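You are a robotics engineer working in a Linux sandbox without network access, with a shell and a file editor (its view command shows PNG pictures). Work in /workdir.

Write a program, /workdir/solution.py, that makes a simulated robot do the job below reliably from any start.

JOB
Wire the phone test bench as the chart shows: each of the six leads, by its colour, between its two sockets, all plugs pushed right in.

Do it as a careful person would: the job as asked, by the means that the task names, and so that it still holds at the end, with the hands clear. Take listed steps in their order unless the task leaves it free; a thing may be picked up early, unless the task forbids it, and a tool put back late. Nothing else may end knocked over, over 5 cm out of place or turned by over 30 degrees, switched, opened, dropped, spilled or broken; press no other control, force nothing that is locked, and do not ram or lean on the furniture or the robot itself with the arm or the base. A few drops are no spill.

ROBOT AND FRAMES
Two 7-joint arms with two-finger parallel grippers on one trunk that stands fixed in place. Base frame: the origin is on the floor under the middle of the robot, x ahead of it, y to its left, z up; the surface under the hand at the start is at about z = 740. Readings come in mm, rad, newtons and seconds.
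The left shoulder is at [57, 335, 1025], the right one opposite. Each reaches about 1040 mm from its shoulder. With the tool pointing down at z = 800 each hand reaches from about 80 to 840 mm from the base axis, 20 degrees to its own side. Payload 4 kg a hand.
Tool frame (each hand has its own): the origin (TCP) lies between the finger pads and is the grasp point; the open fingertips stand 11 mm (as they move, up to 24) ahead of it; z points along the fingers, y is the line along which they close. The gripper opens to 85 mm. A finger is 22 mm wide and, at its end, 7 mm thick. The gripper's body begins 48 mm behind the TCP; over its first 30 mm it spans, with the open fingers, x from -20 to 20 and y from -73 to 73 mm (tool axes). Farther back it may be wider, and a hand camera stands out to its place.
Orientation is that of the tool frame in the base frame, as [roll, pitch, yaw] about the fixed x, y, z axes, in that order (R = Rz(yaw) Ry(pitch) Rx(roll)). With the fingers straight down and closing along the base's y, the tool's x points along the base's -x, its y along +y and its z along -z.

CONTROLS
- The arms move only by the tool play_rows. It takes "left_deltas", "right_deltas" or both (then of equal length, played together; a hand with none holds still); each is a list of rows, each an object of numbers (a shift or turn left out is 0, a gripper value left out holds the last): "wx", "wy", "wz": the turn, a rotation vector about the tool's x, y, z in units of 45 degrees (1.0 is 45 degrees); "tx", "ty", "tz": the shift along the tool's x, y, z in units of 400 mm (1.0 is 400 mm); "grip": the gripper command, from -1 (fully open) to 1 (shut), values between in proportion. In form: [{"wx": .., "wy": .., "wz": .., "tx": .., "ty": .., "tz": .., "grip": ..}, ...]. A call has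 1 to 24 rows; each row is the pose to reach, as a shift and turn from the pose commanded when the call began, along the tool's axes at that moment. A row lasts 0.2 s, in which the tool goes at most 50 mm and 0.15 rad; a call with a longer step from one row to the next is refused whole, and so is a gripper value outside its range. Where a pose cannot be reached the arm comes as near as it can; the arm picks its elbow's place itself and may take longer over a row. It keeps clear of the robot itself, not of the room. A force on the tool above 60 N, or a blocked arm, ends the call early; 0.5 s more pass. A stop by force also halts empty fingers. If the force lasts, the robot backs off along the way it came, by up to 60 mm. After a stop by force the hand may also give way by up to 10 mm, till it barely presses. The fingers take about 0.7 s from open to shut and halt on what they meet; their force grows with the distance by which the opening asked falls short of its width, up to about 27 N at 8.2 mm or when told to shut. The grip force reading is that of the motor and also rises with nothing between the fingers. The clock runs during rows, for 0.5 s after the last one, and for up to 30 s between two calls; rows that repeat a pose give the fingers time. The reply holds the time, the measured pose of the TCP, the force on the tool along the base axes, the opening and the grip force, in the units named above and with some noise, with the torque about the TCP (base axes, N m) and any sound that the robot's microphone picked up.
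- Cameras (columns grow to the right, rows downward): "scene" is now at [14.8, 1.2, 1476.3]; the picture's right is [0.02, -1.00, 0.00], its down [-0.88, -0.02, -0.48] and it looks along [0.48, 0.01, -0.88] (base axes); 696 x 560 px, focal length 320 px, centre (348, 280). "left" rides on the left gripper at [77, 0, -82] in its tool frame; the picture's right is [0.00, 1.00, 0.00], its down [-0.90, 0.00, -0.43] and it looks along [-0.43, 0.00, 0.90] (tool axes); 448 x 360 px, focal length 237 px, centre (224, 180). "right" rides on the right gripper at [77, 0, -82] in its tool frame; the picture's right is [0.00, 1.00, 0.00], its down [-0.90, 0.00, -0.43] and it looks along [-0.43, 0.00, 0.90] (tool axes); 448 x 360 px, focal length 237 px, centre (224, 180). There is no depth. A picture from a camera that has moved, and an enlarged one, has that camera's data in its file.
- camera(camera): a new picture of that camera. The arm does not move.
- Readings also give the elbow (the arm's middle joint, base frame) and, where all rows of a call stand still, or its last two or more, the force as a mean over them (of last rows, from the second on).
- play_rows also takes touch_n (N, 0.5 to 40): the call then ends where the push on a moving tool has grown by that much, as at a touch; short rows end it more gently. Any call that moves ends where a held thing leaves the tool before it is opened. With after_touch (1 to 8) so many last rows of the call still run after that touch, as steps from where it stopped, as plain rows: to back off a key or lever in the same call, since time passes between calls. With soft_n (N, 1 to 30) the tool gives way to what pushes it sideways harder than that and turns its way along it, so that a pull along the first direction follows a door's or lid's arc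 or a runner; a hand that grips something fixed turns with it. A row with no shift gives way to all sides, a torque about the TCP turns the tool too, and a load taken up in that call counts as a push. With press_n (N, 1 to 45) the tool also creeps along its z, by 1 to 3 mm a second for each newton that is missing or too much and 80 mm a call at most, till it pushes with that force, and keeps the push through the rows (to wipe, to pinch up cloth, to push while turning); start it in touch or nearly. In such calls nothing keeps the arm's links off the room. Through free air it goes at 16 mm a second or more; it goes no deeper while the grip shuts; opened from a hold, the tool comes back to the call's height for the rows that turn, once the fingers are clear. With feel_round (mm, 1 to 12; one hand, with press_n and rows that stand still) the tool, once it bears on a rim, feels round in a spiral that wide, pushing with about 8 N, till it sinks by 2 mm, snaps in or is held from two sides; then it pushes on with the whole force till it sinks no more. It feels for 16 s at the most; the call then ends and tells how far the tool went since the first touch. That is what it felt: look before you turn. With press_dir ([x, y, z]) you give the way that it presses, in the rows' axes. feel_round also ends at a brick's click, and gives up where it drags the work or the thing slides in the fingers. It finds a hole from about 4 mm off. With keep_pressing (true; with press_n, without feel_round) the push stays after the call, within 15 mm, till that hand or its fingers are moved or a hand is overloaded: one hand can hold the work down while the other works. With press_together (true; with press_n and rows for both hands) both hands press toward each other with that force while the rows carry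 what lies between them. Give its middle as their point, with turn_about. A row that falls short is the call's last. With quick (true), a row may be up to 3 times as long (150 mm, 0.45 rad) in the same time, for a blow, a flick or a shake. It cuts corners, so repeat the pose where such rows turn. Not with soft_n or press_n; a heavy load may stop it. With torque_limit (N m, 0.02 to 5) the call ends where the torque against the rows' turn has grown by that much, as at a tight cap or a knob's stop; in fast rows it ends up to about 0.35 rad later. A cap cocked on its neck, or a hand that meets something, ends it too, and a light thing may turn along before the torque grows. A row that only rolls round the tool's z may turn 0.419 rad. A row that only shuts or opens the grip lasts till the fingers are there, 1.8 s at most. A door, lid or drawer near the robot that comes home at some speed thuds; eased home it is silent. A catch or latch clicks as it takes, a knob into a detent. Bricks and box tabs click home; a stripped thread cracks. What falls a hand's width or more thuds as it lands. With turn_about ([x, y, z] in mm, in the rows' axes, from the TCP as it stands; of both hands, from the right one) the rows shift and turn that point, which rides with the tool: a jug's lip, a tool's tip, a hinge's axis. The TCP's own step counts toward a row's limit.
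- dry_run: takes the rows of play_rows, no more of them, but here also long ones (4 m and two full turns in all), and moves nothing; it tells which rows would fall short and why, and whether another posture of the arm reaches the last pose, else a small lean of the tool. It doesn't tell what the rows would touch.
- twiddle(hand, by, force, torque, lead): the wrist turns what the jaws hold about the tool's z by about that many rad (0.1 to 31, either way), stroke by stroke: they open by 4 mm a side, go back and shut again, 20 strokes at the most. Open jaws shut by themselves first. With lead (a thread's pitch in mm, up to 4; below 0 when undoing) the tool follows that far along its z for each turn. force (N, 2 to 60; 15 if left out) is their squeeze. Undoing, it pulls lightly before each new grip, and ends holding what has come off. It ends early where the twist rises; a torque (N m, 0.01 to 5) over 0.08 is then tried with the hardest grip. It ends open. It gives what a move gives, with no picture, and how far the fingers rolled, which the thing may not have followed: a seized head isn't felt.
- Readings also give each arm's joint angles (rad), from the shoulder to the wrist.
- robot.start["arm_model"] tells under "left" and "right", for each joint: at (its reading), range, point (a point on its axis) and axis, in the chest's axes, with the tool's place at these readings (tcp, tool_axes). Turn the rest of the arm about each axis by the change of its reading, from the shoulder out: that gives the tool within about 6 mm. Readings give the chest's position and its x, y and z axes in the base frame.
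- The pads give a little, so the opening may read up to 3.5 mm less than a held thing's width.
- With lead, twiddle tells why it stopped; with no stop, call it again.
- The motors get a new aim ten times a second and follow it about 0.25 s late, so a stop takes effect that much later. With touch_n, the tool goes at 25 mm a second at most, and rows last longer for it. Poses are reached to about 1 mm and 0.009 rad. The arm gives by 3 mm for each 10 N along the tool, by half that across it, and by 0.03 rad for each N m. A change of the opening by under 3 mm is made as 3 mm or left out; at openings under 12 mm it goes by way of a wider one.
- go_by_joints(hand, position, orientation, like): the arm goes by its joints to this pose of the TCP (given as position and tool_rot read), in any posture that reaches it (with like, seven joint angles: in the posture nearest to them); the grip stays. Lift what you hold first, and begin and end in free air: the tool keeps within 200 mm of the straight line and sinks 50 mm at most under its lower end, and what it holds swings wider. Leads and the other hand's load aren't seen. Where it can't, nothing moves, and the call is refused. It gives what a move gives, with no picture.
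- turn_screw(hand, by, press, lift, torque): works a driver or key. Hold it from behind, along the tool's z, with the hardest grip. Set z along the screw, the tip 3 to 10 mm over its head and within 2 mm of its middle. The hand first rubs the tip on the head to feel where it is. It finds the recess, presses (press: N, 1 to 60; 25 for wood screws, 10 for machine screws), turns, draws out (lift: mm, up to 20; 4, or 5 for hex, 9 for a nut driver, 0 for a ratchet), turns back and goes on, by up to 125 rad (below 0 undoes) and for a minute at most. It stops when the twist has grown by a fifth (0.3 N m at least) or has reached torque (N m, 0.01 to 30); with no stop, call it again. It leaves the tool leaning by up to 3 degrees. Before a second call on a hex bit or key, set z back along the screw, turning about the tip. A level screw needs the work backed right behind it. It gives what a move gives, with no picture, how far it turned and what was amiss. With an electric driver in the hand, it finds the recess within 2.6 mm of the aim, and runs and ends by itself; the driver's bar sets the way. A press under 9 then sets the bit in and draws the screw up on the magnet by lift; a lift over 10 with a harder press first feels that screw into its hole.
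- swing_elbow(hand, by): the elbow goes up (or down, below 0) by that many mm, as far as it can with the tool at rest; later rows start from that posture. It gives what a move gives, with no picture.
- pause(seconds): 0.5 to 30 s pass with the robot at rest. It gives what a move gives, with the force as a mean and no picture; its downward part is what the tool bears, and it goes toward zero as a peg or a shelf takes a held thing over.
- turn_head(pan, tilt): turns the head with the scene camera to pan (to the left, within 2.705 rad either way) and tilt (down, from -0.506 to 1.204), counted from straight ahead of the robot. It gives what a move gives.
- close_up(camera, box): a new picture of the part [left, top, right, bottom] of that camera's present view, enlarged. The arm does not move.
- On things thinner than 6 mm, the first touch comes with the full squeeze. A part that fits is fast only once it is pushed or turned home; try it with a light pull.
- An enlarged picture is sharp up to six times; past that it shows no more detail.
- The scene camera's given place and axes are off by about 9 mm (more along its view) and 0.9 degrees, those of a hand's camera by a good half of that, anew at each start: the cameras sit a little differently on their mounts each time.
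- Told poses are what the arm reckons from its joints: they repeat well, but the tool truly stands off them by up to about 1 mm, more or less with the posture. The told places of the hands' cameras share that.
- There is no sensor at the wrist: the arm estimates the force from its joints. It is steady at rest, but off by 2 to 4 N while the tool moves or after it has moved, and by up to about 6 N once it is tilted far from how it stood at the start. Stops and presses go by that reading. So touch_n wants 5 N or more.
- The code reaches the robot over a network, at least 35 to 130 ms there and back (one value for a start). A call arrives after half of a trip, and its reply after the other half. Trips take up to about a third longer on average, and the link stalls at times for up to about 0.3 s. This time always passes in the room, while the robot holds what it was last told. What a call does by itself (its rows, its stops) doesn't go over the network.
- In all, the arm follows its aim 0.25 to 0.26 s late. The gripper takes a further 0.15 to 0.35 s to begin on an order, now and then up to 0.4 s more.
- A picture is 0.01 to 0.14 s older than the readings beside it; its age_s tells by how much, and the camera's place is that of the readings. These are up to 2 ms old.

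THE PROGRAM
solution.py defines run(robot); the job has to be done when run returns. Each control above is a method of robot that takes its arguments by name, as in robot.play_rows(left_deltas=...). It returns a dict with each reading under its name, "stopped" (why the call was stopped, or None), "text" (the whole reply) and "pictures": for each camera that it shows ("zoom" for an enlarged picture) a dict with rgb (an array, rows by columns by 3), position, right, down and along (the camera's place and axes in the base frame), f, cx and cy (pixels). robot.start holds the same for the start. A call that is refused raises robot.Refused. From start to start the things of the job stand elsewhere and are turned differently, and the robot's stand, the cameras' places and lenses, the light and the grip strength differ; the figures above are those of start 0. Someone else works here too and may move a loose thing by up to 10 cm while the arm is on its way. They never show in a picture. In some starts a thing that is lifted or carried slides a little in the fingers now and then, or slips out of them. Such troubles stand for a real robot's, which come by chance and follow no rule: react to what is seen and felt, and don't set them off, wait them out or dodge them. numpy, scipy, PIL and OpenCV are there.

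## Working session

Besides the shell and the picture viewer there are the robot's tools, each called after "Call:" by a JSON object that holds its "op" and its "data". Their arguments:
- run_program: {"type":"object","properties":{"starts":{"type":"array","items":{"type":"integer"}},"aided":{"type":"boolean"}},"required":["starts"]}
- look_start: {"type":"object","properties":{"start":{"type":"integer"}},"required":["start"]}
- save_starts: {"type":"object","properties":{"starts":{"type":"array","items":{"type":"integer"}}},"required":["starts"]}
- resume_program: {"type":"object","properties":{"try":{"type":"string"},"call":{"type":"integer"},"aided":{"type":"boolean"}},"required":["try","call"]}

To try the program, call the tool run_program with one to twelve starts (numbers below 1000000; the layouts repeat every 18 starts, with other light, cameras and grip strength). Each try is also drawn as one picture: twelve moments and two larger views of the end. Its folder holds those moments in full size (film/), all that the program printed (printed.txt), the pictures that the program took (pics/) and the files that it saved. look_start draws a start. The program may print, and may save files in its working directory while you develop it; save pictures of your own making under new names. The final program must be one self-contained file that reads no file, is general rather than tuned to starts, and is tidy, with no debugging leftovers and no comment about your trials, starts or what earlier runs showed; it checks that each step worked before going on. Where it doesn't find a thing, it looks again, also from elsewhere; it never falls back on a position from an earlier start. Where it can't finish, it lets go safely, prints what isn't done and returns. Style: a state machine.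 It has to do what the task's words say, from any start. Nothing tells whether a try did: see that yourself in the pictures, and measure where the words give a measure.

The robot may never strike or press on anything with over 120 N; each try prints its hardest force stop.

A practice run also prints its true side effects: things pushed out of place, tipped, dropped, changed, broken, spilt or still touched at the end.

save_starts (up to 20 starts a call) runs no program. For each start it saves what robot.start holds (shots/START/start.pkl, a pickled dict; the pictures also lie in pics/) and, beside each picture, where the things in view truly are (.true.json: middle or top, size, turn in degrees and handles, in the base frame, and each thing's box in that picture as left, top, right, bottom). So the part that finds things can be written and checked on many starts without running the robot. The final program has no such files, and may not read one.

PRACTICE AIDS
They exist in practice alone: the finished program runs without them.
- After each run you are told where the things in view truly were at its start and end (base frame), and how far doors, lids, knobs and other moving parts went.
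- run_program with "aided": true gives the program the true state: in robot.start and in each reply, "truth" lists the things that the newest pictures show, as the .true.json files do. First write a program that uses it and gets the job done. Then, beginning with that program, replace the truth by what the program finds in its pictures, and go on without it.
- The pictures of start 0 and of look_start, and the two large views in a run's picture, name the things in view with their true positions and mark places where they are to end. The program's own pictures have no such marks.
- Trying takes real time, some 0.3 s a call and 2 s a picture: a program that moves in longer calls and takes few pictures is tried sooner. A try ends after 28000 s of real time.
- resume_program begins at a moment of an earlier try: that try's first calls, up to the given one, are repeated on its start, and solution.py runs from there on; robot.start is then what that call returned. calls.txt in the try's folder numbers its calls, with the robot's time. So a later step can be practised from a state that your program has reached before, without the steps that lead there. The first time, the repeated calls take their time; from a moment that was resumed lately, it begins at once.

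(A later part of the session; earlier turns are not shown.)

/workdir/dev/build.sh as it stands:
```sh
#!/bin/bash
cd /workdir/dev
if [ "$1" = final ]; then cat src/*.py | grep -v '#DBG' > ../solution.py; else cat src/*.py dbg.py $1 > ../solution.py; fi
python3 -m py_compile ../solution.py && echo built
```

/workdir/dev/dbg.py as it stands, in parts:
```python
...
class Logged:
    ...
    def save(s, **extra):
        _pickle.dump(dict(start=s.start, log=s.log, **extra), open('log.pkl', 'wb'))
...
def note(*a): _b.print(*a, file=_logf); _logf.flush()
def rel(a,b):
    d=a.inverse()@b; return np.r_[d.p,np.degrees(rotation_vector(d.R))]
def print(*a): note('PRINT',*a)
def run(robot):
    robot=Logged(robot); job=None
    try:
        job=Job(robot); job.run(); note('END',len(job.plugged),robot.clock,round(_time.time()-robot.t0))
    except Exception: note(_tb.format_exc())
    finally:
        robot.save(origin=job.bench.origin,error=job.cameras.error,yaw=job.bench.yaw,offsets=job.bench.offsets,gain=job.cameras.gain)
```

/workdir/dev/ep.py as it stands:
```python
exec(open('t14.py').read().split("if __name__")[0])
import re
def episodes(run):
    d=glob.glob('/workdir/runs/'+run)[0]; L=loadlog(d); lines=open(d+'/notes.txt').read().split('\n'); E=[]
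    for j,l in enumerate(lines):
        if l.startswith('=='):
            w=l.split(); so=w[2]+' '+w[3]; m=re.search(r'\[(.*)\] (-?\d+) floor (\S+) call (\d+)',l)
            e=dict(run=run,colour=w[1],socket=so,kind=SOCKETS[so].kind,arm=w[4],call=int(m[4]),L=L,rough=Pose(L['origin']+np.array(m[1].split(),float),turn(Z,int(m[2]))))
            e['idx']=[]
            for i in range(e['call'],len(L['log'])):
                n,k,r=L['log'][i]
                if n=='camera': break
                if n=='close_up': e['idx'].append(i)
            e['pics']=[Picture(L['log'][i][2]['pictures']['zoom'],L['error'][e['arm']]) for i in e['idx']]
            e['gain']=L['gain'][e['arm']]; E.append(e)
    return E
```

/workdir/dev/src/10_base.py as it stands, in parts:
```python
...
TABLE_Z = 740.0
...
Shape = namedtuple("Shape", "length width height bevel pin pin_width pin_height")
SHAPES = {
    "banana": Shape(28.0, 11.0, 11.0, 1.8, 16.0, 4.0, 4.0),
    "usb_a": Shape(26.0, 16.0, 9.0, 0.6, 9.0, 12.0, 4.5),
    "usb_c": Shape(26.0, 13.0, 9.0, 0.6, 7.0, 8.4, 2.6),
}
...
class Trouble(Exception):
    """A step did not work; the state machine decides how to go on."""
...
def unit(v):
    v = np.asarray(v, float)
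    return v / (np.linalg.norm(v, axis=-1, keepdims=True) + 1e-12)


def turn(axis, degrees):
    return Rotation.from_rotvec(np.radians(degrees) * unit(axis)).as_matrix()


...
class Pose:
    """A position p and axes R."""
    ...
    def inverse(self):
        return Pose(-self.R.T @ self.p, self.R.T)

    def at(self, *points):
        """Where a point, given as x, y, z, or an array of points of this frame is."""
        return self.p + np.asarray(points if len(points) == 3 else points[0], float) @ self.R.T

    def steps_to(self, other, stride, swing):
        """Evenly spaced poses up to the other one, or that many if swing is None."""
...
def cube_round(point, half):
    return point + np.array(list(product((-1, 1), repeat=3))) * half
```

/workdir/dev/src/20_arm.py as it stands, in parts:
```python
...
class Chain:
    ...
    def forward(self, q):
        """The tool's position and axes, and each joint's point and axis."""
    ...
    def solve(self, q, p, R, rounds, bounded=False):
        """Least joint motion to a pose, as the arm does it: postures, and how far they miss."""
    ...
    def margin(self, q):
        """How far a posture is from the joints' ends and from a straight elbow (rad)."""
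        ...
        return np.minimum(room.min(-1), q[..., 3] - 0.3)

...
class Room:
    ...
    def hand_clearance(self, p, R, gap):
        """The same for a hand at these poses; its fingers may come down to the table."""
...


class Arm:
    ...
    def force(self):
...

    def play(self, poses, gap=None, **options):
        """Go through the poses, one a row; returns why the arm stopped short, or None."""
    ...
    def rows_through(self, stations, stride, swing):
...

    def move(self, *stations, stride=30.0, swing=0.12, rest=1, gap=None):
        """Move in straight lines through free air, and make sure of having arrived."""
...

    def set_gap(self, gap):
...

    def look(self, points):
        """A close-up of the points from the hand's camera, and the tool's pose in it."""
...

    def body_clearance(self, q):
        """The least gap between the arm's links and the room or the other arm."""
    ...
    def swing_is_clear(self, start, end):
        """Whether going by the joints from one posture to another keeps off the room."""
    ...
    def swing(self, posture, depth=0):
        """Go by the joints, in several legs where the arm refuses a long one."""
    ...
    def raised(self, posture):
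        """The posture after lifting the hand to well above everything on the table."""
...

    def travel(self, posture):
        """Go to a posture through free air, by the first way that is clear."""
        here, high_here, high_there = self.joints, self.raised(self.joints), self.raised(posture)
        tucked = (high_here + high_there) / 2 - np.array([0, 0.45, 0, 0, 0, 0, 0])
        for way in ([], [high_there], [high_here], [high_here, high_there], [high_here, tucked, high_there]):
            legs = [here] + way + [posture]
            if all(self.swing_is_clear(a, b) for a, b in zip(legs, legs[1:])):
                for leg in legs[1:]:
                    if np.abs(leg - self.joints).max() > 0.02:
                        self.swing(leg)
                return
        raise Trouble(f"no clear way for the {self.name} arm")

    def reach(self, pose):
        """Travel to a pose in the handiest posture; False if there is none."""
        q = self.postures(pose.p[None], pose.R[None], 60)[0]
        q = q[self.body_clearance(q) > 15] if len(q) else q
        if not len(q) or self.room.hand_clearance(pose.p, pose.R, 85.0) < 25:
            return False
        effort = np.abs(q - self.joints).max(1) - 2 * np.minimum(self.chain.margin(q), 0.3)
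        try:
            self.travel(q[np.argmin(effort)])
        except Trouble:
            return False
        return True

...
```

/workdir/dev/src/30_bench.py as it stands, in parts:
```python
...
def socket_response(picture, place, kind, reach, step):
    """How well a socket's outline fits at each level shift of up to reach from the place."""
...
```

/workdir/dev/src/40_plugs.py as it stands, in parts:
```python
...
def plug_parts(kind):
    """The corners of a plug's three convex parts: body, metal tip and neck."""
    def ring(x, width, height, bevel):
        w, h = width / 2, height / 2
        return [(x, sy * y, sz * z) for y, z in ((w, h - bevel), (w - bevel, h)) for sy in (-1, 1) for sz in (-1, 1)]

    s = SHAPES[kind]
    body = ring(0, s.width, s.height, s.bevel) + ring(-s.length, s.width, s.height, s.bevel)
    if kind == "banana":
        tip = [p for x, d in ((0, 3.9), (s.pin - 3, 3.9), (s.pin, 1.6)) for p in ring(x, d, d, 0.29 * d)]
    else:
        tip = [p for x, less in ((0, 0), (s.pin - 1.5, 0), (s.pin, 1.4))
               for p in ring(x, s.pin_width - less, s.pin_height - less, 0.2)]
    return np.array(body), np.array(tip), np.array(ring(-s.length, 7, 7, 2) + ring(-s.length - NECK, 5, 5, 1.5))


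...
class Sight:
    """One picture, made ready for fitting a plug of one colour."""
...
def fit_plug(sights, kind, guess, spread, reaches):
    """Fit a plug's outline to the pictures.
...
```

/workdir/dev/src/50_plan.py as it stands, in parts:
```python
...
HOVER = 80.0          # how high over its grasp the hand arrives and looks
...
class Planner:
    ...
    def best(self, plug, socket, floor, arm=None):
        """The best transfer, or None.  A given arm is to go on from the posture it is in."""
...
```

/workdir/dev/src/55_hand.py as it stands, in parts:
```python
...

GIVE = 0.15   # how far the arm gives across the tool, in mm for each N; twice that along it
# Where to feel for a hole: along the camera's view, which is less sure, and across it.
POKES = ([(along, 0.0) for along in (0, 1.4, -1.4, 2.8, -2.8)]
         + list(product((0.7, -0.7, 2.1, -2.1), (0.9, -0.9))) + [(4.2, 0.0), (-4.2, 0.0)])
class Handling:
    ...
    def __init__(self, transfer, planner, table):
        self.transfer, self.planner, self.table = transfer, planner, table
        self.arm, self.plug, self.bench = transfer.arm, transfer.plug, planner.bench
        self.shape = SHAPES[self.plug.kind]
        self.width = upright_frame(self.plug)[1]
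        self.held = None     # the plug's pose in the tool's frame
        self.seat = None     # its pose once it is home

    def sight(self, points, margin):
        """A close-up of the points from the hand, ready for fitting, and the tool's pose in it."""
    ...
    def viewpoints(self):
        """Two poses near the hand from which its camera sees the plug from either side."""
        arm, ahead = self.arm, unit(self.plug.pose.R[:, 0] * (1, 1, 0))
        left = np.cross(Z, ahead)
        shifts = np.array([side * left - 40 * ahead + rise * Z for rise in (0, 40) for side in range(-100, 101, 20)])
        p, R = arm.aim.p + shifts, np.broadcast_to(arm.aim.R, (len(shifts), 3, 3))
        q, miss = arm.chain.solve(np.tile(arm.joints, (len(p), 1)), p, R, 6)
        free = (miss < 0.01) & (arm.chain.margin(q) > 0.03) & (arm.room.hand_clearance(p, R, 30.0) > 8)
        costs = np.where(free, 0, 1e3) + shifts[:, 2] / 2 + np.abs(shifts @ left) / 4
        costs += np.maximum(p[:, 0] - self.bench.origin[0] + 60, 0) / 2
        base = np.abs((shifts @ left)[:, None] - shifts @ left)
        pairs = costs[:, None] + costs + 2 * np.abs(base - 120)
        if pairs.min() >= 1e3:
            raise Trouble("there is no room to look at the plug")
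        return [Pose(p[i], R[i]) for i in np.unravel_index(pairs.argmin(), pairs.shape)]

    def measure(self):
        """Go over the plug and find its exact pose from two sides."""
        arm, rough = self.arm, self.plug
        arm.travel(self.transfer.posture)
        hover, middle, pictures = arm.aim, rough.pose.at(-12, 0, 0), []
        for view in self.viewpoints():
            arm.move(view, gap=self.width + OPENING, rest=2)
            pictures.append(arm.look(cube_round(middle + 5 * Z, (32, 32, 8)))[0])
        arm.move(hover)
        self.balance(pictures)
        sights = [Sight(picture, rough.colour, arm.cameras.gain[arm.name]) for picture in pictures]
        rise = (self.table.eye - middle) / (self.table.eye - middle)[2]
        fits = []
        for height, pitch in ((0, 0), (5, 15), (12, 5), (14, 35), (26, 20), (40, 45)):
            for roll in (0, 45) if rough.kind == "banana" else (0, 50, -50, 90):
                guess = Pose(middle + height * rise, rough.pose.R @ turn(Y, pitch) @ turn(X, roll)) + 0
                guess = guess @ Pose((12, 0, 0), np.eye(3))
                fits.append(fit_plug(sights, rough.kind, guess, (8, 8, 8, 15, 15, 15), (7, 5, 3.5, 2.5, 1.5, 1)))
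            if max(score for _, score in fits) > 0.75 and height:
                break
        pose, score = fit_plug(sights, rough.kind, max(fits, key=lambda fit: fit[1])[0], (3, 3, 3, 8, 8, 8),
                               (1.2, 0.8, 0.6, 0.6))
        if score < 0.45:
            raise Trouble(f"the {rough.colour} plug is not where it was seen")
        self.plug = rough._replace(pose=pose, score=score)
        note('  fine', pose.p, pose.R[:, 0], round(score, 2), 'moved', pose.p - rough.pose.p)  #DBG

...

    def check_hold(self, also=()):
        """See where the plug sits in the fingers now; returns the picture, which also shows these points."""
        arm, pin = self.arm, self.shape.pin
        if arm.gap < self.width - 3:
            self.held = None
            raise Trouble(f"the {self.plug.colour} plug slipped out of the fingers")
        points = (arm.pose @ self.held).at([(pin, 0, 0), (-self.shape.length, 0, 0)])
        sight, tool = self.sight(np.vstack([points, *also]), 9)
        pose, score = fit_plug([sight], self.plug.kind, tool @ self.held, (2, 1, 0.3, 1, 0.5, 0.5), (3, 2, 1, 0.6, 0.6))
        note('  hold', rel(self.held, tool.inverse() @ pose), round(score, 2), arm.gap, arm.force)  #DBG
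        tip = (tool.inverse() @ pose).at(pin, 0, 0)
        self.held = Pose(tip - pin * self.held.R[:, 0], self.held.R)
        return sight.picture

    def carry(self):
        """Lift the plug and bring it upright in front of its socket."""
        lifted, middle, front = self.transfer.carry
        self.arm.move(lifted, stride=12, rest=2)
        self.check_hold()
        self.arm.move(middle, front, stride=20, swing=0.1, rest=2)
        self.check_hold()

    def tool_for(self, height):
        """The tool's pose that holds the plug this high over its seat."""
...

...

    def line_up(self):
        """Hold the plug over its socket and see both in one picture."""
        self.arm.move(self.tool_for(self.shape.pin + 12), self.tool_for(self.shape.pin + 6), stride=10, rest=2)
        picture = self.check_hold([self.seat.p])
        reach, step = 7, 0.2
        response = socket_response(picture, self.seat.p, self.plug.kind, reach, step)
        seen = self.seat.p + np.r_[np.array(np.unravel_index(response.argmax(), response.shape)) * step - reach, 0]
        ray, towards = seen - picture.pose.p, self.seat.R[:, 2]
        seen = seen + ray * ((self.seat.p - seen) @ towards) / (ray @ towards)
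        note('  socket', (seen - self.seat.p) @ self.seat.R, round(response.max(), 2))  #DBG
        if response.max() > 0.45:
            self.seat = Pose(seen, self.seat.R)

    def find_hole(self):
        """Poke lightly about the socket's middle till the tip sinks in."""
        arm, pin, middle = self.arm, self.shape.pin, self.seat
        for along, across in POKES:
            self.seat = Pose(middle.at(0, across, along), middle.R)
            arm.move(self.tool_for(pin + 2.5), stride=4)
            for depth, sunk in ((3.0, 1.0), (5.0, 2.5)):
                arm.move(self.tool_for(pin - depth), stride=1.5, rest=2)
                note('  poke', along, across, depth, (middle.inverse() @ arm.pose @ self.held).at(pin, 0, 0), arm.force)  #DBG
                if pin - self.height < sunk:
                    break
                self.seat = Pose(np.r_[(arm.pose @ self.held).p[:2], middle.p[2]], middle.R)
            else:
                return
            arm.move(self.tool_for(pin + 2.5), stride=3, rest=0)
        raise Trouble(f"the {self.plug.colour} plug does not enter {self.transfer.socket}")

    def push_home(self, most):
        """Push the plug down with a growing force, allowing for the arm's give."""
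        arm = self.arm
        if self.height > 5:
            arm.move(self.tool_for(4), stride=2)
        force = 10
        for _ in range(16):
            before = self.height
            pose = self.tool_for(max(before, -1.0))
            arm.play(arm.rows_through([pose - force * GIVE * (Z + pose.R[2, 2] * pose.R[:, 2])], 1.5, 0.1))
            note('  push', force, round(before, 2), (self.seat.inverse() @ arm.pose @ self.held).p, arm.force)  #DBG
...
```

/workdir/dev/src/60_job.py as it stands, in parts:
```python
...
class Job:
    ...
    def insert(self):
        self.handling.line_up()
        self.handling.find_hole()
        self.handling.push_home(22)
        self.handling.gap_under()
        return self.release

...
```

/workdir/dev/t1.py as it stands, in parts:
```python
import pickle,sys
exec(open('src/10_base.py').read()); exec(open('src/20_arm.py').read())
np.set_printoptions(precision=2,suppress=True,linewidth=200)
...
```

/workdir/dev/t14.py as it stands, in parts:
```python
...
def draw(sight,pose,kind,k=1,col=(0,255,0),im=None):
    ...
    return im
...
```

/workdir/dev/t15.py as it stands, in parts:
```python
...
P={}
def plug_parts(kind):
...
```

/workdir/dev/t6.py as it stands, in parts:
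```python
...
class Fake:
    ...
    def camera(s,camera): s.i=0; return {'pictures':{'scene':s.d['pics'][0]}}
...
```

```bash
cd /workdir/dev; python3 - <<'E'
import re
def sub(f,a,b,n=1):
    s=open(f).read(); assert a in s,(f,a); open(f,'w').write(s.replace(a,b))
sub('src/10_base.py','''    "banana": Shape(28.0, 11.0, 11.0, 1.8, 16.0, 4.0, 4.0),
    "usb_a": Shape(26.0, 16.0, 9.0, 0.6, 9.0, 12.0, 4.5),
    "usb_c": Shape(26.0, 13.0, 9.0, 0.6, 7.0, 8.4, 2.6),''','''    "banana": Shape(27.9, 11.0, 11.0, 1.8, 16.0, 3.8, 3.8),
    "usb_a": Shape(25.9, 16.0, 8.9, 1.2, 8.8, 12.2, 4.6),
    "usb_c": Shape(25.9, 13.0, 8.9, 1.2, 6.8, 8.6, 2.6),''')
sub('src/40_plugs.py','''    body = ring(0, s.width, s.height, s.bevel) + ring(-s.length, s.width, s.height, s.bevel)
    if kind == "banana":
        tip = [p for x, d in ((0, 3.9), (s.pin - 3, 3.9), (s.pin, 1.6)) for p in ring(x, d, d, 0.29 * d)]
    else:
        tip = [p for x, less in ((0, 0), (s.pin - 1.5, 0), (s.pin, 1.4))
               for p in ring(x, s.pin_width - less, s.pin_height - less, 0.2)]
''','''    taper, narrowing, rounding = (3.0, 1.7, 0.29) if kind == "banana" else (1.5, 1.3, 0.05)
    body = [p for x, less in ((0, 1.5), (-0.75, 0), (0.75 - s.length, 0), (-s.length, 1.5))
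            for p in ring(x, s.width - less, s.height - less, s.bevel)]
    tip = [p for x, less in ((0, 0), (s.pin - taper, 0), (s.pin, narrowing))
           for p in ring(x, s.pin_width - less, s.pin_height - less, rounding * (s.pin_height - less))]
''')
E
cat > t16.py <<'E'
exec(open('ep.py').read())
E=episodes('011_start7')+episodes('011_start16')
for e in E:
    if e['kind']=='banana' and e['colour']!='black': continue
    S=[Sight(p,e['colour'],e['gain']) for p in e['pics'][:3]]; out=''; best=(None,-1)
    for roll in (0,45) if e['kind']=='banana' else (0,50,-50,90):
        pose,sc=fit_plug(S[:2],e['kind'],Pose(e['rough'].p,e['rough'].R@turn(X,roll)),(8,8,8,15,15,15),(7,5,3.5,2.5,1.5,1))
        out+=f' {sc:.2f}/{np.degrees(np.arctan2(pose.R[2,1],pose.R[2,2])):.0f}/{pose.p[2]-e["L"]["origin"][2]:.1f}'
        if sc>best[1]: best=pose,sc
    p,s=fit_plug(S[2:],e['kind'],best[0],(3, 3, 0.5, 3, 1, 4), (3, 2, 1, 0.6))
    print(e['run'][-2:],e['call'],e['colour'],e['kind'],out,'|',round(s,2),p.p-best[0].p)
E
python3 t16.py
```

```text
t7 155 white usb_a  0.95/0/4.5 0.80/31/5.4 0.76/-17/5.6 0.49/88/1.8 | 0.96 [-0.37 -0.12 -0.  ]
t7 235 blue usb_a  0.78/-7/4.4 0.86/38/5.0 0.67/-37/6.2 0.65/76/1.2 | 0.51 [ 0.21  0.44 -0.17]
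t7 399 black banana  0.69/2/4.8 0.63/41/3.8 | 0.98 [-0.37 -0.3  -0.01]
t7 474 black banana  0.71/2/5.2 0.67/49/4.2 | 0.98 [ 0.39  1.05 -0.02]
t7 512 white usb_a  0.95/0/4.1 0.78/31/5.1 0.74/-18/5.4 0.48/86/1.0 | 0.95 [-0.42 -0.25  0.02]
t7 590 blue usb_c  0.88/0/3.6 0.86/52/5.4 0.77/-24/4.4 0.66/99/8.2 | 0.91 [-0.52 -0.06 -0.06]
t7 607 white usb_a  0.98/0/3.4 0.69/28/4.6 0.69/-26/4.7 0.45/91/2.9 | 0.91 [-0.24 -0.46  0.12]
t7 685 blue usb_c  0.85/1/3.9 0.84/52/6.0 0.77/-24/4.7 0.56/95/7.0 | 0.92 [-0.22 -0.19 -0.09]
16 223 white usb_a  0.98/0/4.0 0.77/21/5.2 0.79/-31/5.0 0.40/77/8.2 | 0.99 [ 0.16  0.56 -0.02]
16 300 white usb_a  0.95/-1/4.5 0.83/35/4.9 0.48/-27/5.9 0.49/88/1.1 | 0.96 [ 0.06 -0.03  0.03]
16 315 white usb_a  0.95/0/4.2 0.80/35/4.6 0.49/-26/5.7 0.50/88/0.7 | 0.97 [0.22 0.06 0.07]
16 330 blue usb_a  0.85/10/4.5 0.51/49/2.5 0.89/-37/5.1 0.48/87/3.5 | 0.44 [ 0.35 -0.43  0.16]
16 367 blue usb_c  0.68/2/3.7 0.69/53/5.0 0.56/-22/4.6 0.49/69/7.3 | 0.86 [-0.44 -0.1  -0.39]
16 507 white usb_a  0.92/0/4.0 0.79/34/4.5 0.49/-26/5.4 0.49/88/0.6 | 0.95 [-0.06  0.16  0.02]
16 549 black banana  0.63/0/5.6 0.38/47/6.1 | 0.98 [-0.45 -0.56  0.02]
16 604 black banana  0.67/2/4.8 0.62/38/4.5 | 0.97 [-0.06  0.16 -0.03]
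```

```bash
cd /workdir/dev; cat > t17.py <<'E'
exec(open('ep.py').read())
E=episodes('011_start7')+episodes('011_start16'); ims=[]
for e in E:
    if e['call'] not in (235,330,367,549): continue
    S=[Sight(p,e['colour'],e['gain']) for p in e['pics'][:2]]; row=[]
    pose,sc=fit_plug(S[:2],e['kind'],e['rough'],(8,8,8,15,15,15),(7,5,3.5,2.5,1.5,1))
    for s in S: row.append(draw(s,pose,e['kind'],1)[::-1,::-1][60:310,130:320]); row.append(np.dstack([s.likeness*255]*3)[::-1,::-1][60:310,130:320])
    ims.append(np.hstack(row))
save('/tmp/a.png',np.vstack([np.hstack(ims[:2]),np.hstack(ims[2:4])]))
E
python3 t17.py
```

```text
(no output)
```

View /tmp/a.png

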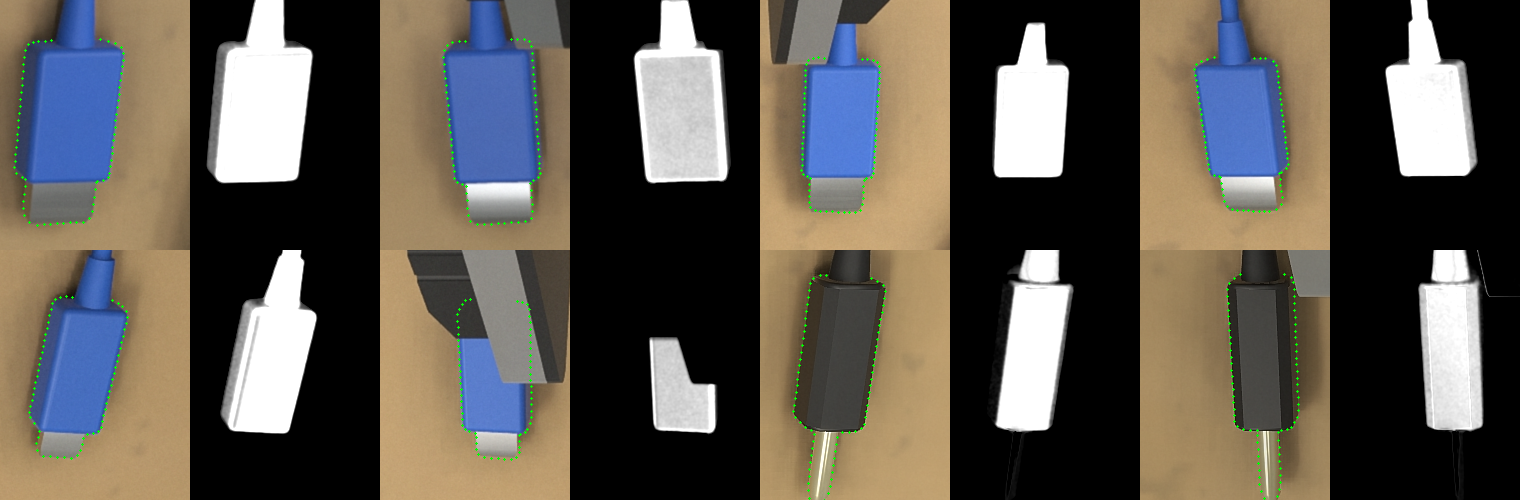

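```bash
cd /workdir/dev; cat > sub.py <<'E'
def sub(f,a,b):
    f='/workdir/dev/src/'+f; s=open(f).read(); assert s.count(a)==1,(f,s.count(a),a); open(f,'w').write(s.replace(a,b))
def between(f,a,z,b):
    f='/workdir/dev/src/'+f; s=open(f).read(); i=s.index(a); j=s.index(z,i+1) if z else len(s); open(f,'w').write(s[:i]+b+s[j:])
E
python3 - <<'E'
from sub import *
sub('55_hand.py','''        shifts = np.array([side * left - 40 * ahead + rise * Z for rise in (0, 40) for side in range(-100, 101, 20)])
''','''        past_fingers = np.tan(np.radians(self.transfer.lean - 32))
        shifts = np.array([side * left - share * (38 + (HOVER + rise) * past_fingers) * ahead + rise * Z
                           for share in (1, 0.5) for rise in (0, 40) for side in range(-100, 101, 20)])
''')
sub('55_hand.py','''+ shifts[:, 2] / 2 + np.abs(shifts @ left) / 4
''','''+ shifts[:, 2] / 2 + np.abs(shifts @ left) / 4
        costs[len(costs) // 2:] += 50
''')
between('55_hand.py','        fits = []\n','        if score < 0.45','''        body, fits = plug_parts(rough.kind)[0], []
        for height, pitch in ((0, 0), (5, 15), (12, 5), (14, 35), (26, 20), (40, 45)):
            for roll in (0, 45) if rough.kind == "banana" else (0, 45, -45, 90):
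                guess = Pose(middle + height * rise, rough.pose.R @ turn(Y, pitch) @ turn(X, roll))
                pose, score = fit_plug(sights, rough.kind, guess @ Pose((12, 0, 0), np.eye(3)),
                                       (8, 8, 8, 15, 15, 15), (7, 5, 3.5, 2.5, 1.5, 1))
                under_table = self.bench.origin[2] - pose.at(body)[:, 2].min()
                fits.append((score - 0.1 * max(under_table - 1, 0) - 0.04 * bool(roll), pose))
            if height and max(score for score, _ in fits) > 0.8:
                break
        pose, score = fit_plug(sights, rough.kind, max(fits, key=lambda fit: fit[0])[1], (3, 3, 3, 8, 8, 8),
                               (1.2, 0.8, 0.6, 0.6))
''')
sub('55_hand.py',"pose.p, pose.R[:, 0], round(score, 2), 'moved'","pose.p - self.bench.origin, pose.R[2], round(score, 2), 'moved'")
sub('55_hand.py','''GIVE = 0.15   # how far the arm gives across the tool, in mm for each N; twice that along it
''','')
between('55_hand.py','    def line_up(self)',None,'''    def line_up(self):
        """Hold the plug over its socket, high enough to see into it, and find both in the camera."""
        arm, pin = self.arm, self.shape.pin
        camera_height = (self.tool_for(0) @ arm.mount).p[2] - self.seat.p[2]
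        arm.move(self.tool_for(max(pin + 14, 48 - camera_height)), stride=10, rest=2)
        self.check_hold()
        picture = arm.look(cube_round(self.seat.p, 20))[0]
        reach, step = 7, 0.2
        response = socket_response(picture, self.seat.p, self.plug.kind, reach, step)
        seen = self.seat.p + np.r_[np.array(np.unravel_index(response.argmax(), response.shape)) * step - reach, 0]
        ray, towards = seen - picture.pose.p, self.seat.R[:, 2]
        seen = seen + ray * ((self.seat.p - seen) @ towards) / (ray @ towards)
        note('  socket', (seen - self.seat.p) @ self.seat.R, round(response.max(), 2))  #DBG
        if response.max() > 0.45:
            self.seat = Pose(seen, self.seat.R)

    def feel_rim(self):
        """Touch the socket beside its hole, to learn at which height the tip meets it."""
        arm, pin, aside = self.arm, self.shape.pin, 4 * self.seat.R[:, 1]
        arm.move(self.tool_for(pin + 3) + aside, stride=6)
        for depth in (3, 5, 7, 9):
            arm.move(self.tool_for(pin - depth) + aside, stride=1.5, rest=2)
            if self.height > pin - depth + 1.6:
                note('  rim', round(self.height - pin, 2), arm.force)  #DBG
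                self.seat = self.seat + (self.height - pin) * Z
                arm.move(self.tool_for(pin + 2.5) + aside, stride=3, rest=0)
                return
        raise Trouble(f"the {self.plug.colour} plug does not meet its socket")

    def find_hole(self):
        """Poke lightly about the socket's middle till the tip sinks in."""
        arm, pin, middle = self.arm, self.shape.pin, self.seat
        for along, across in POKES:
            self.seat = Pose(middle.at(0, across, along), middle.R)
            arm.move(self.tool_for(pin + 2.5), stride=4)
            for depth, sunk in ((3.0, 0.9), (5.5, 1.9)):
                arm.move(self.tool_for(pin - depth), stride=1.5, rest=2)
                note('  poke', along, across, depth, (middle.inverse() @ arm.pose @ self.held).at(pin, 0, 0), arm.force)  #DBG
                if pin - self.height < sunk:
                    break
                self.seat = Pose(np.r_[(arm.pose @ self.held).p[:2], middle.p[2]], middle.R)
            else:
                return
            arm.move(self.tool_for(pin + 2.5), stride=3, rest=0)
        raise Trouble(f"the {self.plug.colour} plug does not enter {self.transfer.socket}")

    def push_home(self, most):
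        """Push the plug down, against the arm's give, till the force has grown to that much."""
        arm = self.arm
        for height in np.arange(min(self.height - 4, 1), -16, -1.5):
            arm.play(arm.rows_through([self.tool_for(height)], 2, 0.1) + [self.tool_for(height)])
            note('  push', round(height, 1), (self.seat.inverse() @ arm.pose @ self.held).p, arm.force - self.unloaded)  #DBG
            if arm.force[2] - self.unloaded[2] > most or self.height < -2:
                break
        arm.move(self.tool_for(self.height), stride=3)

    def gap_under(self):
        """How far the plug is seen to stand out of its socket."""
        sight = self.sight(self.seat.at([(0, 0, 0), (-self.shape.length - 6, 0, 0)]), 10)[0]
        fits = [fit_plug([sight], self.plug.kind, self.seat + gap * Z, (2, 1, 0.1, 1, 0.5, 1), (2, 1, 0.6, 0.6))
                for gap in (0, 2, 4, 6, 8)]
        pose, score = max(fits, key=lambda fit: fit[1])
        note('  seated', rel(self.seat, pose)[:2], round(score, 2), [(round(p.p[2] - self.seat.p[2], 1), round(s, 2)) for p, s in fits])  #DBG
        return pose.p[2] - self.seat.p[2]

    def let_go(self):
        """Open the fingers and draw the hand back from the socket, out from among the cords."""
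        arm = self.arm
        arm.set_gap(self.width + 12)
        self.held = None
        back = -unit(arm.aim.R[:, 2] * (1, 1, 0))
        arm.move(arm.aim + 25 * back + 5 * Z, self.transfer.carry[2], stride=10, rest=2)
        self.gap_under()  #DBG
        arm.withdraw(unit(back - X))
''')
sub('55_hand.py','''        self.check_hold()
        picture = arm.look(cube_round(self.seat.p, 20))[0]''','''        self.unloaded = arm.force
        self.check_hold()
        picture = arm.look(cube_round(self.seat.p, 20))[0]''')
sub('55_hand.py','''    def check_hold(self, also=()):
        """See where the plug sits in the fingers now; returns the picture, which also shows these points."""''','''    def check_hold(self):
        """See where the plug sits in the fingers now."""''')
sub('55_hand.py',"self.sight(np.vstack([points, *also]), 9)","self.sight(points, 9)")
sub('55_hand.py',"        return sight.picture\n","")
sub('55_hand.py','''        self.arm.move(middle, front, stride=20, swing=0.1, rest=2)
        self.check_hold()
''','''        self.arm.move(middle, front, stride=20, swing=0.1, rest=0)
''')
sub('55_hand.py','''        self.seat = None     # its pose once it is home
''','''        self.seat = None     # its pose once it is home
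        self.unloaded = None   # the force reading just before it meets the socket
''')
sub('60_job.py','''        self.handling.find_hole()
''','''        self.handling.feel_rim()
        self.handling.find_hole()
''')
sub('60_job.py','''        self.handling.gap_under()
''','''        self.handling.check_hold()
''')
between('20_arm.py','    def travel(self','    def reach(','''    def can_follow(self, poses, gap):
        """Whether the arm can go through the poses from where it is, with the hand off the room."""
        q = self.joints
        for pose in poses:
            q, miss = self.chain.solve(q, pose.p, pose.R, 3)
            if (miss > 0.01 or self.chain.margin(q) < 0.02 or self.body_clearance(q) < 0
                    or self.room.hand_clearance(pose.p, pose.R, gap) < 1):
                return False
        return True

    def withdraw(self, direction):
        """Draw the hand back level, as far as the arm can, before it rises."""
        for distance, rise in ((90, 10), (90, 50), (60, 50), (30, 50)):
            goal = self.aim + distance * direction + rise * Z
            if self.can_follow(self.aim.steps_to(goal, 4, None), self.gap):
                self.move(goal, stride=15, rest=0)
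                return

    def travel(self, posture):
        """Go to a posture through free air, high over the cords, by the first way that is clear."""
        here, high_here, high_there = self.joints, self.raised(self.joints), self.raised(posture)
        tucked = (high_here + high_there) / 2 - np.array([0, 0.45, 0, 0, 0, 0, 0])
        low_here, low_there = (self.chain.forward(q)[0][2] < TABLE_Z + 170 for q in (here, posture))
        for way in ([high_here] * int(low_here) + [high_there] * int(low_there),
                    [high_here, high_there], [high_here, tucked, high_there]):
            legs = [here] + way + [posture]
            if all(self.swing_is_clear(a, b) for a, b in zip(legs, legs[1:])):
                for leg in legs[1:]:
                    if np.abs(leg - self.joints).max() > 0.02:
                        self.swing(leg)
                return
        raise Trouble(f"no clear way for the {self.name} arm")

''')
E
sed -i "s/round(_time.time()-robot.t0))/round(_time.time()-robot.t0),'cpu',round(_time.process_time()))/" dbg.py; ./build.sh
cat > sm.py <<'E'
# compact summary of runs: python3 sm.py 012
import sys,glob,re
for d in sorted(glob.glob(f'/workdir/runs/{sys.argv[1]}*')):
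    print('#',d.split('/')[-1]); out=''
    for l in open(d+'/notes.txt'):
        w=l.split(); v=re.findall(r'-?\d+\.?\d*',l)
        if l.startswith('=='):
            if out: print(out)
            out=f'{w[1][:3]} {w[2][:3]}.{w[3][:4]} {w[4][0]}{w[5]} c{w[6]} @{w[-2]}'+(' HI' if 'floor 4' in l else ''); np_=0; pk=0
        elif l.startswith('  fine'): out+=f' f{v[6]}'+(f' z{v[2]}' if float(v[2])>7 else '')
        elif l.startswith('  hold'): out+=f' h{float(v[0]):.1f}/{v[6][1:]}'
        elif l.startswith('  socket'): out+=f' s{v[3][1:]}'
        elif l.startswith('  rim'): out+=f' rim{float(v[0]):.1f}'
        elif l.startswith('  poke'):
            if v[2]=='3.0': np_+=1
            last=f' p{np_}({float(v[5]):.1f})'
        elif l.startswith('  push'):
            if last: out+=last; last=''
            pk=max(pk,float(v[6])); lp=f' P{-float(v[1]):.1f}/{pk:.0f}N'; out=re.sub(r' P[-\d.]+/\d+N$','',out)+lp
        elif l.startswith('  seated'): out+=f' g{-float(v[0]):.1f}/{v[2][1:]}'
        elif l.startswith(('TROUBLE','END','Traceback')) or 'Error' in l or 'stopped' in l: out+=' !'+l.strip()[:110]
    print(out)
E
```

```text
built
```

Call:
{"op": "run_program", "data": {"starts": [7,16,15,9]}}

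```text
start 7: the program ran to its end; ended at 1124 s after 688 calls; force stops 1, the hardest at 68 N; side effects: tb black lead is still touched; tb yellow lead is still touched; picture: runs/012_start7/film.png
truly, at the start (base frame, mm): black lead middle [380.0, -36.0, 742.0]; black plug middle [377.0, 284.0, 745.0], turned 0.0 degrees; black plug middle [381.0, -355.0, 745.0], turned -180.0 degrees; green lead middle [444.0, 254.0, 743.0]; green plug middle [459.0, 402.0, 745.0], turned -6.0 degrees; green plug middle [428.0, 105.0, 745.0], turned 174.0 degrees; white lead middle [521.0, -215.0, 742.0]; white plug middle [527.0, -24.0, 744.0], turned 5.0 degrees; white plug middle [492.0, -405.0, 744.0], turned 169.0 degrees; red lead middle [541.0, 298.0, 743.0]; red plug middle [573.0, 454.0, 745.0], turned -12.0 degrees; red plug middle [506.0, 142.0, 745.0], turned 168.0 degrees; blue lead middle [470.0, -88.0, 742.0]; blue plug middle [465.0, 89.0, 744.0], turned 1.0 degrees; blue plug middle [473.0, -264.0, 744.0], turned -179.0 degrees; yellow lead middle [567.0, -54.0, 742.0]
truly, at the end (base frame, mm): black lead middle [504.0, 39.0, 857.0]; black plug middle [610.0, 207.0, 816.0], turned 118.0 degrees; black plug middle [479.0, -82.0, 762.0], turned 21.0 degrees; green lead middle [576.0, 302.0, 825.0]; green plug middle [610.0, 335.0, 781.0], turned 94.0 degrees; green plug middle [610.0, 245.0, 815.0], turned 88.0 degrees; white lead middle [553.0, 43.0, 776.0]; white plug middle [579.0, 131.0, 809.0], turned 80.0 degrees; white plug middle [609.0, -91.0, 786.0], turned 90.0 degrees; red lead middle [597.0, 138.0, 851.0]; red plug middle [611.0, 169.0, 821.0], turned 86.0 degrees; red plug middle [610.0, 39.0, 798.0], turned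 81.0 degrees; blue lead middle [507.0, -124.0, 795.0]; blue plug middle [610.0, -136.0, 785.0], turned 90.0 degrees; blue plug middle [464.0, -202.0, 747.0], turned -135.0 degrees; yellow lead middle [543.0, -86.0, 830.0]

start 16: the program ran to its end; ended at 797 s after 505 calls; force stops 0; side effects: none; picture: runs/012_start16/film.png
truly, at the start (base frame, mm): black lead middle [344.0, -107.0, 742.0]; black plug middle [346.0, 213.0, 745.0], turned -1.0 degrees; black plug middle [339.0, -426.0, 745.0], turned 179.0 degrees; green lead middle [372.0, 227.0, 743.0]; green plug middle [368.0, 377.0, 745.0], turned 1.0 degrees; green plug middle [374.0, 78.0, 745.0], turned -179.0 degrees; white lead middle [387.0, -249.0, 742.0]; white plug middle [392.0, -57.0, 744.0], turned -2.0 degrees; white plug middle [379.0, -441.0, 744.0], turned 178.0 degrees; red lead middle [457.0, 190.0, 743.0]; red plug middle [491.0, 345.0, 745.0], turned -13.0 degrees; red plug middle [420.0, 34.0, 745.0], turned 167.0 degrees; blue lead middle [481.0, -283.0, 742.0]; blue plug middle [435.0, -113.0, 744.0], turned 15.0 degrees; blue plug middle [524.0, -454.0, 744.0], turned -165.0 degrees; yellow lead middle [481.0, -53.0, 742.0]
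truly, at the end (base frame, mm): black lead middle [344.0, -107.0, 742.0]; black plug middle [346.0, 213.0, 745.0], turned -1.0 degrees; black plug middle [339.0, -426.0, 745.0], turned 179.0 degrees; green lead middle [510.0, 234.0, 834.0]; green plug middle [560.0, 285.0, 782.0], turned 129.0 degrees; green plug middle [560.0, 195.0, 817.0], turned 77.0 degrees; white lead middle [502.0, -46.0, 794.0]; white plug middle [559.0, 77.0, 818.0], turned 91.0 degrees; white plug middle [537.0, -158.0, 780.0], turned 179.0 degrees; red lead middle [505.0, 82.0, 788.0]; red plug middle [560.0, 119.0, 815.0], turned 88.0 degrees; red plug middle [447.0, 108.0, 749.0], turned -150.0 degrees; blue lead middle [460.0, -237.0, 747.0]; blue plug middle [526.0, -219.0, 747.0], turned 157.0 degrees; blue plug middle [477.0, -374.0, 745.0], turned -137.0 degrees; yellow lead middle [480.0, -55.0, 742.0]

start 15: the program ran to its end; ended at 1291 s after 793 calls; force stops 1, the hardest at 60 N; side effects: tb blue lead b is still touched; picture: runs/012_start15/film.png
truly, at the start (base frame, mm): black lead middle [340.0, 43.0, 742.0]; black plug middle [331.0, 362.0, 745.0], turned 1.0 degrees; black plug middle [345.0, -277.0, 745.0], turned -179.0 degrees; green lead middle [394.0, 269.0, 743.0]; green plug middle [377.0, 417.0, 745.0], turned 6.0 degrees; green plug middle [410.0, 120.0, 745.0], turned -174.0 degrees; white lead middle [380.0, -150.0, 742.0]; white plug middle [376.0, 42.0, 744.0], turned 1.0 degrees; white plug middle [382.0, -342.0, 744.0], turned -179.0 degrees; red lead middle [462.0, 293.0, 743.0]; red plug middle [462.0, 452.0, 745.0], turned 0.0 degrees; red plug middle [460.0, 133.0, 745.0], turned 180.0 degrees; blue lead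 middle [458.0, -184.0, 742.0]; blue plug middle [432.0, -9.0, 744.0], turned 8.0 degrees; blue plug middle [481.0, -358.0, 744.0], turned -172.0 degrees; yellow lead middle [510.0, 128.0, 742.0]
truly, at the end (base frame, mm): black lead middle [524.0, 40.0, 825.0]; black plug middle [553.0, 263.0, 810.0], turned -146.0 degrees; green lead middle [523.0, 361.0, 831.0]; green plug middle [560.0, 385.0, 781.0], turned 91.0 degrees; green plug middle [560.0, 295.0, 815.0], turned 38.0 degrees; white lead middle [462.0, 69.0, 790.0]; white plug middle [559.0, 176.0, 818.0], turned 91.0 degrees; white plug middle [378.0, -70.0, 751.0], turned -79.0 degrees; red lead middle [528.0, 183.0, 841.0]; red plug middle [559.0, 219.0, 820.0], turned 131.0 degrees; red plug middle [560.0, 89.0, 797.0], turned 58.0 degrees; blue lead middle [484.0, -249.0, 780.0]; blue plug middle [415.0, -115.0, 744.0], turned 10.0 degrees; blue plug middle [564.0, -268.0, 797.0], turned 90.0 degrees; yellow lead middle [522.0, -36.0, 814.0]; yellow plug middle [560.0, 41.0, 799.0], turned 89.0 degrees

start 9: the program ran to its end; ended at 1053 s after 654 calls; force stops 0; side effects: none; picture: runs/012_start9/film.png
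truly, at the start (base frame, mm): black lead middle [421.0, -8.0, 742.0]; black plug middle [405.0, 311.0, 745.0], turned 3.0 degrees; black plug middle [434.0, -328.0, 745.0], turned -177.0 degrees; green lead middle [455.0, 186.0, 743.0]; green plug middle [461.0, 336.0, 745.0], turned -2.0 degrees; green plug middle [448.0, 37.0, 745.0], turned 178.0 degrees; white lead middle [449.0, -256.0, 742.0]; white plug middle [445.0, -64.0, 744.0], turned 1.0 degrees; white plug middle [450.0, -448.0, 744.0], turned -179.0 degrees; red lead middle [541.0, 123.0, 743.0]; red plug middle [525.0, 282.0, 745.0], turned 6.0 degrees; red plug middle [556.0, -36.0, 745.0], turned -175.0 degrees; blue lead middle [491.0, -298.0, 742.0]; blue plug middle [497.0, -121.0, 744.0], turned -2.0 degrees; blue plug middle [482.0, -474.0, 744.0], turned 178.0 degrees; yellow lead middle [546.0, -57.0, 744.0]
truly, at the end (base frame, mm): black lead middle [561.0, -100.0, 804.0]; black plug middle [610.0, 157.0, 815.0], turned 116.0 degrees; black plug middle [610.0, -315.0, 785.0], turned 56.0 degrees; green lead middle [575.0, 251.0, 827.0]; green plug middle [610.0, 285.0, 781.0], turned 94.0 degrees; green plug middle [610.0, 195.0, 815.0], turned 88.0 degrees; white lead middle [533.0, -18.0, 778.0]; white plug middle [539.0, 101.0, 752.0], turned 173.0 degrees; white plug middle [609.0, -142.0, 786.0], turned 89.0 degrees; red lead middle [539.0, 92.0, 743.0]; red plug middle [527.0, 251.0, 745.0], turned 4.0 degrees; red plug middle [548.0, -67.0, 745.0], turned -177.0 degrees; blue lead middle [503.0, -229.0, 786.0]; blue plug middle [610.0, -186.0, 785.0], turned 92.0 degrees; blue plug middle [461.0, -331.0, 745.0], turned -119.0 degrees; yellow lead middle [561.0, -201.0,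 765.0]
```

```bash
cd /workdir/dev; python3 sm.py 012 | sed 's/!TROUBLE/!/g' | cut -c1-190
```

```text
# 012_start15
red met.in l45 c1.7 @51 f0.92 h0.9/.62 h-0.1/.45 s.92 rim-0.0 p1(-0.4) P-0.1/23N h0.2/.48 g0.1/.85
red sup.plus l45 c1.9 @98 f0.8 h-0.1/.59 h-0.1/.36 s.95 rim0.3 p1(0.1) P-0.3/23N h0.5/.33 g-0.0/.78 ! the left arm did not arrive: None 139 !PRINT    stopped 141 play_rows stopped in row 3 (
yel pho.plus l37 c2.4 @148 f0.94 h0.5/.57 h0.1/.38 s.31 rim0.2 p1(0.1) P-0.1/21N h-0.2/.55 g-0.2/.79
yel met.out l45 c1.6 @197 f0.83 h0.4/.6 h-0.1/.42 s.94 rim-0.1 p1(0.1) P0.0/23N h0.0/.42 g0.0/.86 ! the left arm did not arrive: None 239 ! the left arm did not arrive: None 241
whi sup.usb r45 c1.6 @248 f0.89 h0.9/.58 h0.1/.14 s.96 rim-0.1 p1(-1.0) P-0.2/22N h-0.4/.2 g-0.3/.39
whi tes.in l45 c1.4 @297 f0.93 h1.0/.5 h0.1/.34 s.9 rim0.2 p1(-0.6) P-0.4/22N h0.3/.24 g-0.1/.25
blu pho.usb l53 c1.8 @345 f0.86 h0.9/.52 h0.1/.51 s.97 rim-0.4 ! the blue plug does not enter phone usb 412
gre sup.eart l45 c1.9 @423 f0.86 h0.7/.59 h0.3/.28 s.94 rim-0.2 p1(-1.2) P0.1/23N h0.3/.27 g-0.8/.82
gre ear.poin l45 c2.7 @467 f0.88 h0.2/.52 h-0.2/.24 s.74 rim-0.3 p1(-0.8) P-0.3/24N h0.6/.55 g-0.1/.82
bla pho.minu l45 c1.5 @514 f0.6 h1.1/.18 h0.1/.43 s.43 rim-0.0 p1(-1.0) P0.1/21N h-0.2/.44 g0.0/.71
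bla sup.minu r45 c2.0 @563 f0.47 h0.3/.42 h0.3/.3 s.96 rim-0.6 p15(-5.1) P10.1/23N h-0.7/.29 g3.8/.11
blu pho.usb l45 c1.6 @651 f0.88 h1.0/.53 h0.1/.52 s.92 rim-0.3 ! the blue plug does not enter phone usb 717
blu pho.usb l45 c1.7 @727 f0.85 h0.3/.5 h0.1/.49 s.92 rim-0.1 ! the blue plug does not enter phone usb 793 !END 8 1290.8 1645 cpu 41
# 012_start16
red sup.plus l45 c1.6 @51 f0.87 h0.3/.46 h-0.1/.61 s.96 rim0.0 p3(-3.2) P-0.1/23N h-0.4/.59 g0.0/.81
red met.in l37 c1.8 @103 f0.88 h0.2/.49 h0.1/.37 s.95 rim-0.5 p9(-1.6) P0.0/22N h0.9/.47 g6.8/.11 ! the left arm did not arrive: None 169 ! the left arm did not arrive: None 171 ! the left a
whi sup.usb l37 c2.3 @180 f0.91 h0.3/.38 h0.5/.16 s.88 rim-0.0 p1(-0.8) P-0.7/22N h-0.6/.15 g-0.1/.41
whi tes.in r45 c1.7 @227 f0.96 h-0.0/.52 h-0.0/.26 s.91 rim-0.7 p1(-0.9) P-0.6/22N h-0.1/.1 g0.8/.18
blu tes.out r45 c1.5 @272 f0.7 h0.5/.38 h2.0/.53 s.9 rim-0.6 p4(2.5) P4.7/22N h0.3/.55 g6.1/.7
blu pho.usb r53 c2.4 @326 f0.8 h-0.6/.59 h0.0/.25 s.95 rim-1.1 ! the blue plug does not enter phone usb 394
blu pho.usb r53 c3.5 @405 ! no clear way for the right arm 405
gre sup.eart l45 c2.0 @412 f0.89 h0.4/.41 h-0.0/.22 s.97 rim-0.5 p1(-0.7) P0.0/25N h1.3/.2 g-0.0/.8
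gre ear.poin l45 c1.9 @457 f0.84 h0.5/.54 h-0.1/.59 s.77 rim-0.5 p3(-1.1) P0.0/23N h-0.1/.51 g-0.3/.85 ! the left arm did not arrive: None 503 ! the left arm did not arrive: None 505 !END 5 
# 012_start7
red met.in l45 c1.2 @51 f0.9 h0.2/.63 h0.1/.49 s.94 rim0.3 p1(-1.4) P-0.2/24N h-0.2/.46 g-0.3/.83
red sup.plus l45 c2.0 @100 f0.82 h-0.4/.59 h0.1/.5 s.96 rim-0.2 p1(-1.7) P0.3/24N h0.7/.43 g-0.2/.8 ! the left arm did not arrive: None 141 !PRINT    stopped 143 play_rows stopped in row 3 (
yel pho.plus l30 c2.9 @152 f0.96 h0.0/.46 h0.2/.27 s.94 rim0.5 p1(-1.5) P-0.1/20N h-0.5/.43 g-0.6/.86
whi tes.in r45 c1.5 @201 f0.96 h-1.0/.62 h-0.1/.18 s.9 rim0.3 p1(-0.7) P0.1/22N h-0.5/.22 g0.1/.58
whi sup.usb l45 c1.6 @248 HI f0.96 h-0.5/.43 h-0.0/.23 s.95 rim-0.1 p1(-0.4) P-0.2/22N h-0.1/.22 g0.0/.12
blu tes.out r45 c1.3 @295 f0.7 h-0.3/.41 h1.4/.57 s.9 rim0.5 p1(-0.4) P-0.6/23N h-0.4/.53 g-0.5/.76
blu pho.usb r45 c1.5 @344 f0.78 h-1.3/.61 h0.0/.38 s.94 rim-0.2 ! the blue plug does not enter phone usb 411
blu pho.usb l37 c2.8 @422 f0.91 z7.29 ! the fingers stand 15.5 mm apart on a plug of 13.0 mm 433
gre sup.eart l45 c1.3 @441 f0.91 h0.1/.6 h0.1/.29 s.95 rim0.5 p1(-1.3) P-0.2/22N h-0.1/.49 g-0.5/.82
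gre ear.poin l45 c1.9 @487 f0.77 h0.0/.49 h-0.1/.32 s.72 rim0.1 p1(-0.8) P-0.1/24N h-0.1/.26 g-0.2/.85
blu pho.usb l37 c2.8 @533 f0.92 ! the fingers stand 15.5 mm apart on a plug of 13.0 mm 544
bla pho.minu r45 c1.4 @552 f0.66 h-1.1/.24 h-0.1/.24 s.83 rim0.2 p1(-0.8) P-0.2/24N h-0.2/.29 g-0.4/.66
bla sup.minu l45 c1.9 @599 f0.67 h-0.3/.27 h-0.0/.46 s.96 rim-0.0 p1(-1.2) P-0.1/24N h0.8/.39 g-0.9/.77
yel met.out r45 c1.7 @646 f0.76 h1.2/.52 h-0.1/.29 s.97 rim-0.3 p1(-0.7) P0.1/23N h-0.4/.31 g-0.1/.55 ! the right arm did not arrive: None 688 !END 9 1123.7 1469 cpu 44
# 012_start9
yel pho.plus r45 c1.4 @53 f0.86 h-1.4/.58 h0.1/.52 s.97 rim1.5 p2(1.2) P-0.4/23N h-0.0/.57 g-0.8/.84
red sup.plus r30 c3.0 @102 f0.91 ! the plug lies awkwardly 109
whi tes.in r45 c1.6 @117 f0.86 h-1.0/.67 h-0.0/.19 s.8 rim1.1 p1(-0.9) P-0.3/23N h-0.2/.27 g3.2/.63
whi sup.usb r37 c1.7 @164 f0.92 h0.2/.44 h-0.0/.17 s.76 rim0.6 p2(0.1) P-0.6/23N h-0.1/.23 g0.9/.12
blu pho.usb r45 c1.9 @217 f0.78 h-0.4/.42 h-0.3/.41 s.86 rim0.8 ! the blue plug does not enter phone usb 285
gre sup.eart l45 c1.1 @296 HI f0.93 h0.9/.45 h2.5/.46 s.96 rim-0.4 p3(-2.7) P-0.3/23N h-0.1/.41 g0.1/.79
gre ear.poin l45 c1.7 @348 f0.82 h0.3/.4 h-0.1/.49 s.78 rim-0.5 p1(-1.6) P-0.0/24N h-0.2/.38 g0.3/.82
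red sup.plus r30 c3.0 @394 f0.93 ! the plug lies awkwardly 401
bla sup.minu l37 c2.0 @409 f0.72 h0.5/.38 h-0.1/.55 s.96 rim-0.4 p1(-1.2) P-0.2/23N h0.7/.19 g-0.1/.83
bla pho.minu r37 c2.4 @455 f0.65 h-1.0/.19 h-0.1/.41 s.95 rim1.3 p1(-0.6) P-0.3/25N h0.0/.41 g-1.3/.67 ! the right arm did not arrive: None 497
blu tes.out r45 c1.4 @505 f0.85 h-0.4/.3 h0.0/.59 s.82 rim1.2 p1(0.1) P-0.6/23N h0.0/.58 g0.4/.56
blu pho.usb r45 c1.9 @552 f0.89 h-1.1/.51 h0.1/.43 s.88 rim1.0 ! the blue plug does not enter phone usb 621
blu pho.usb r37 c3.5 @632 f0.79 ! the plug lies awkwardly 639
red sup.plus r30 c3.0 @647 f0.91 ! the plug lies awkwardly 654 !END 7 1053.5 1316 cpu 47
```

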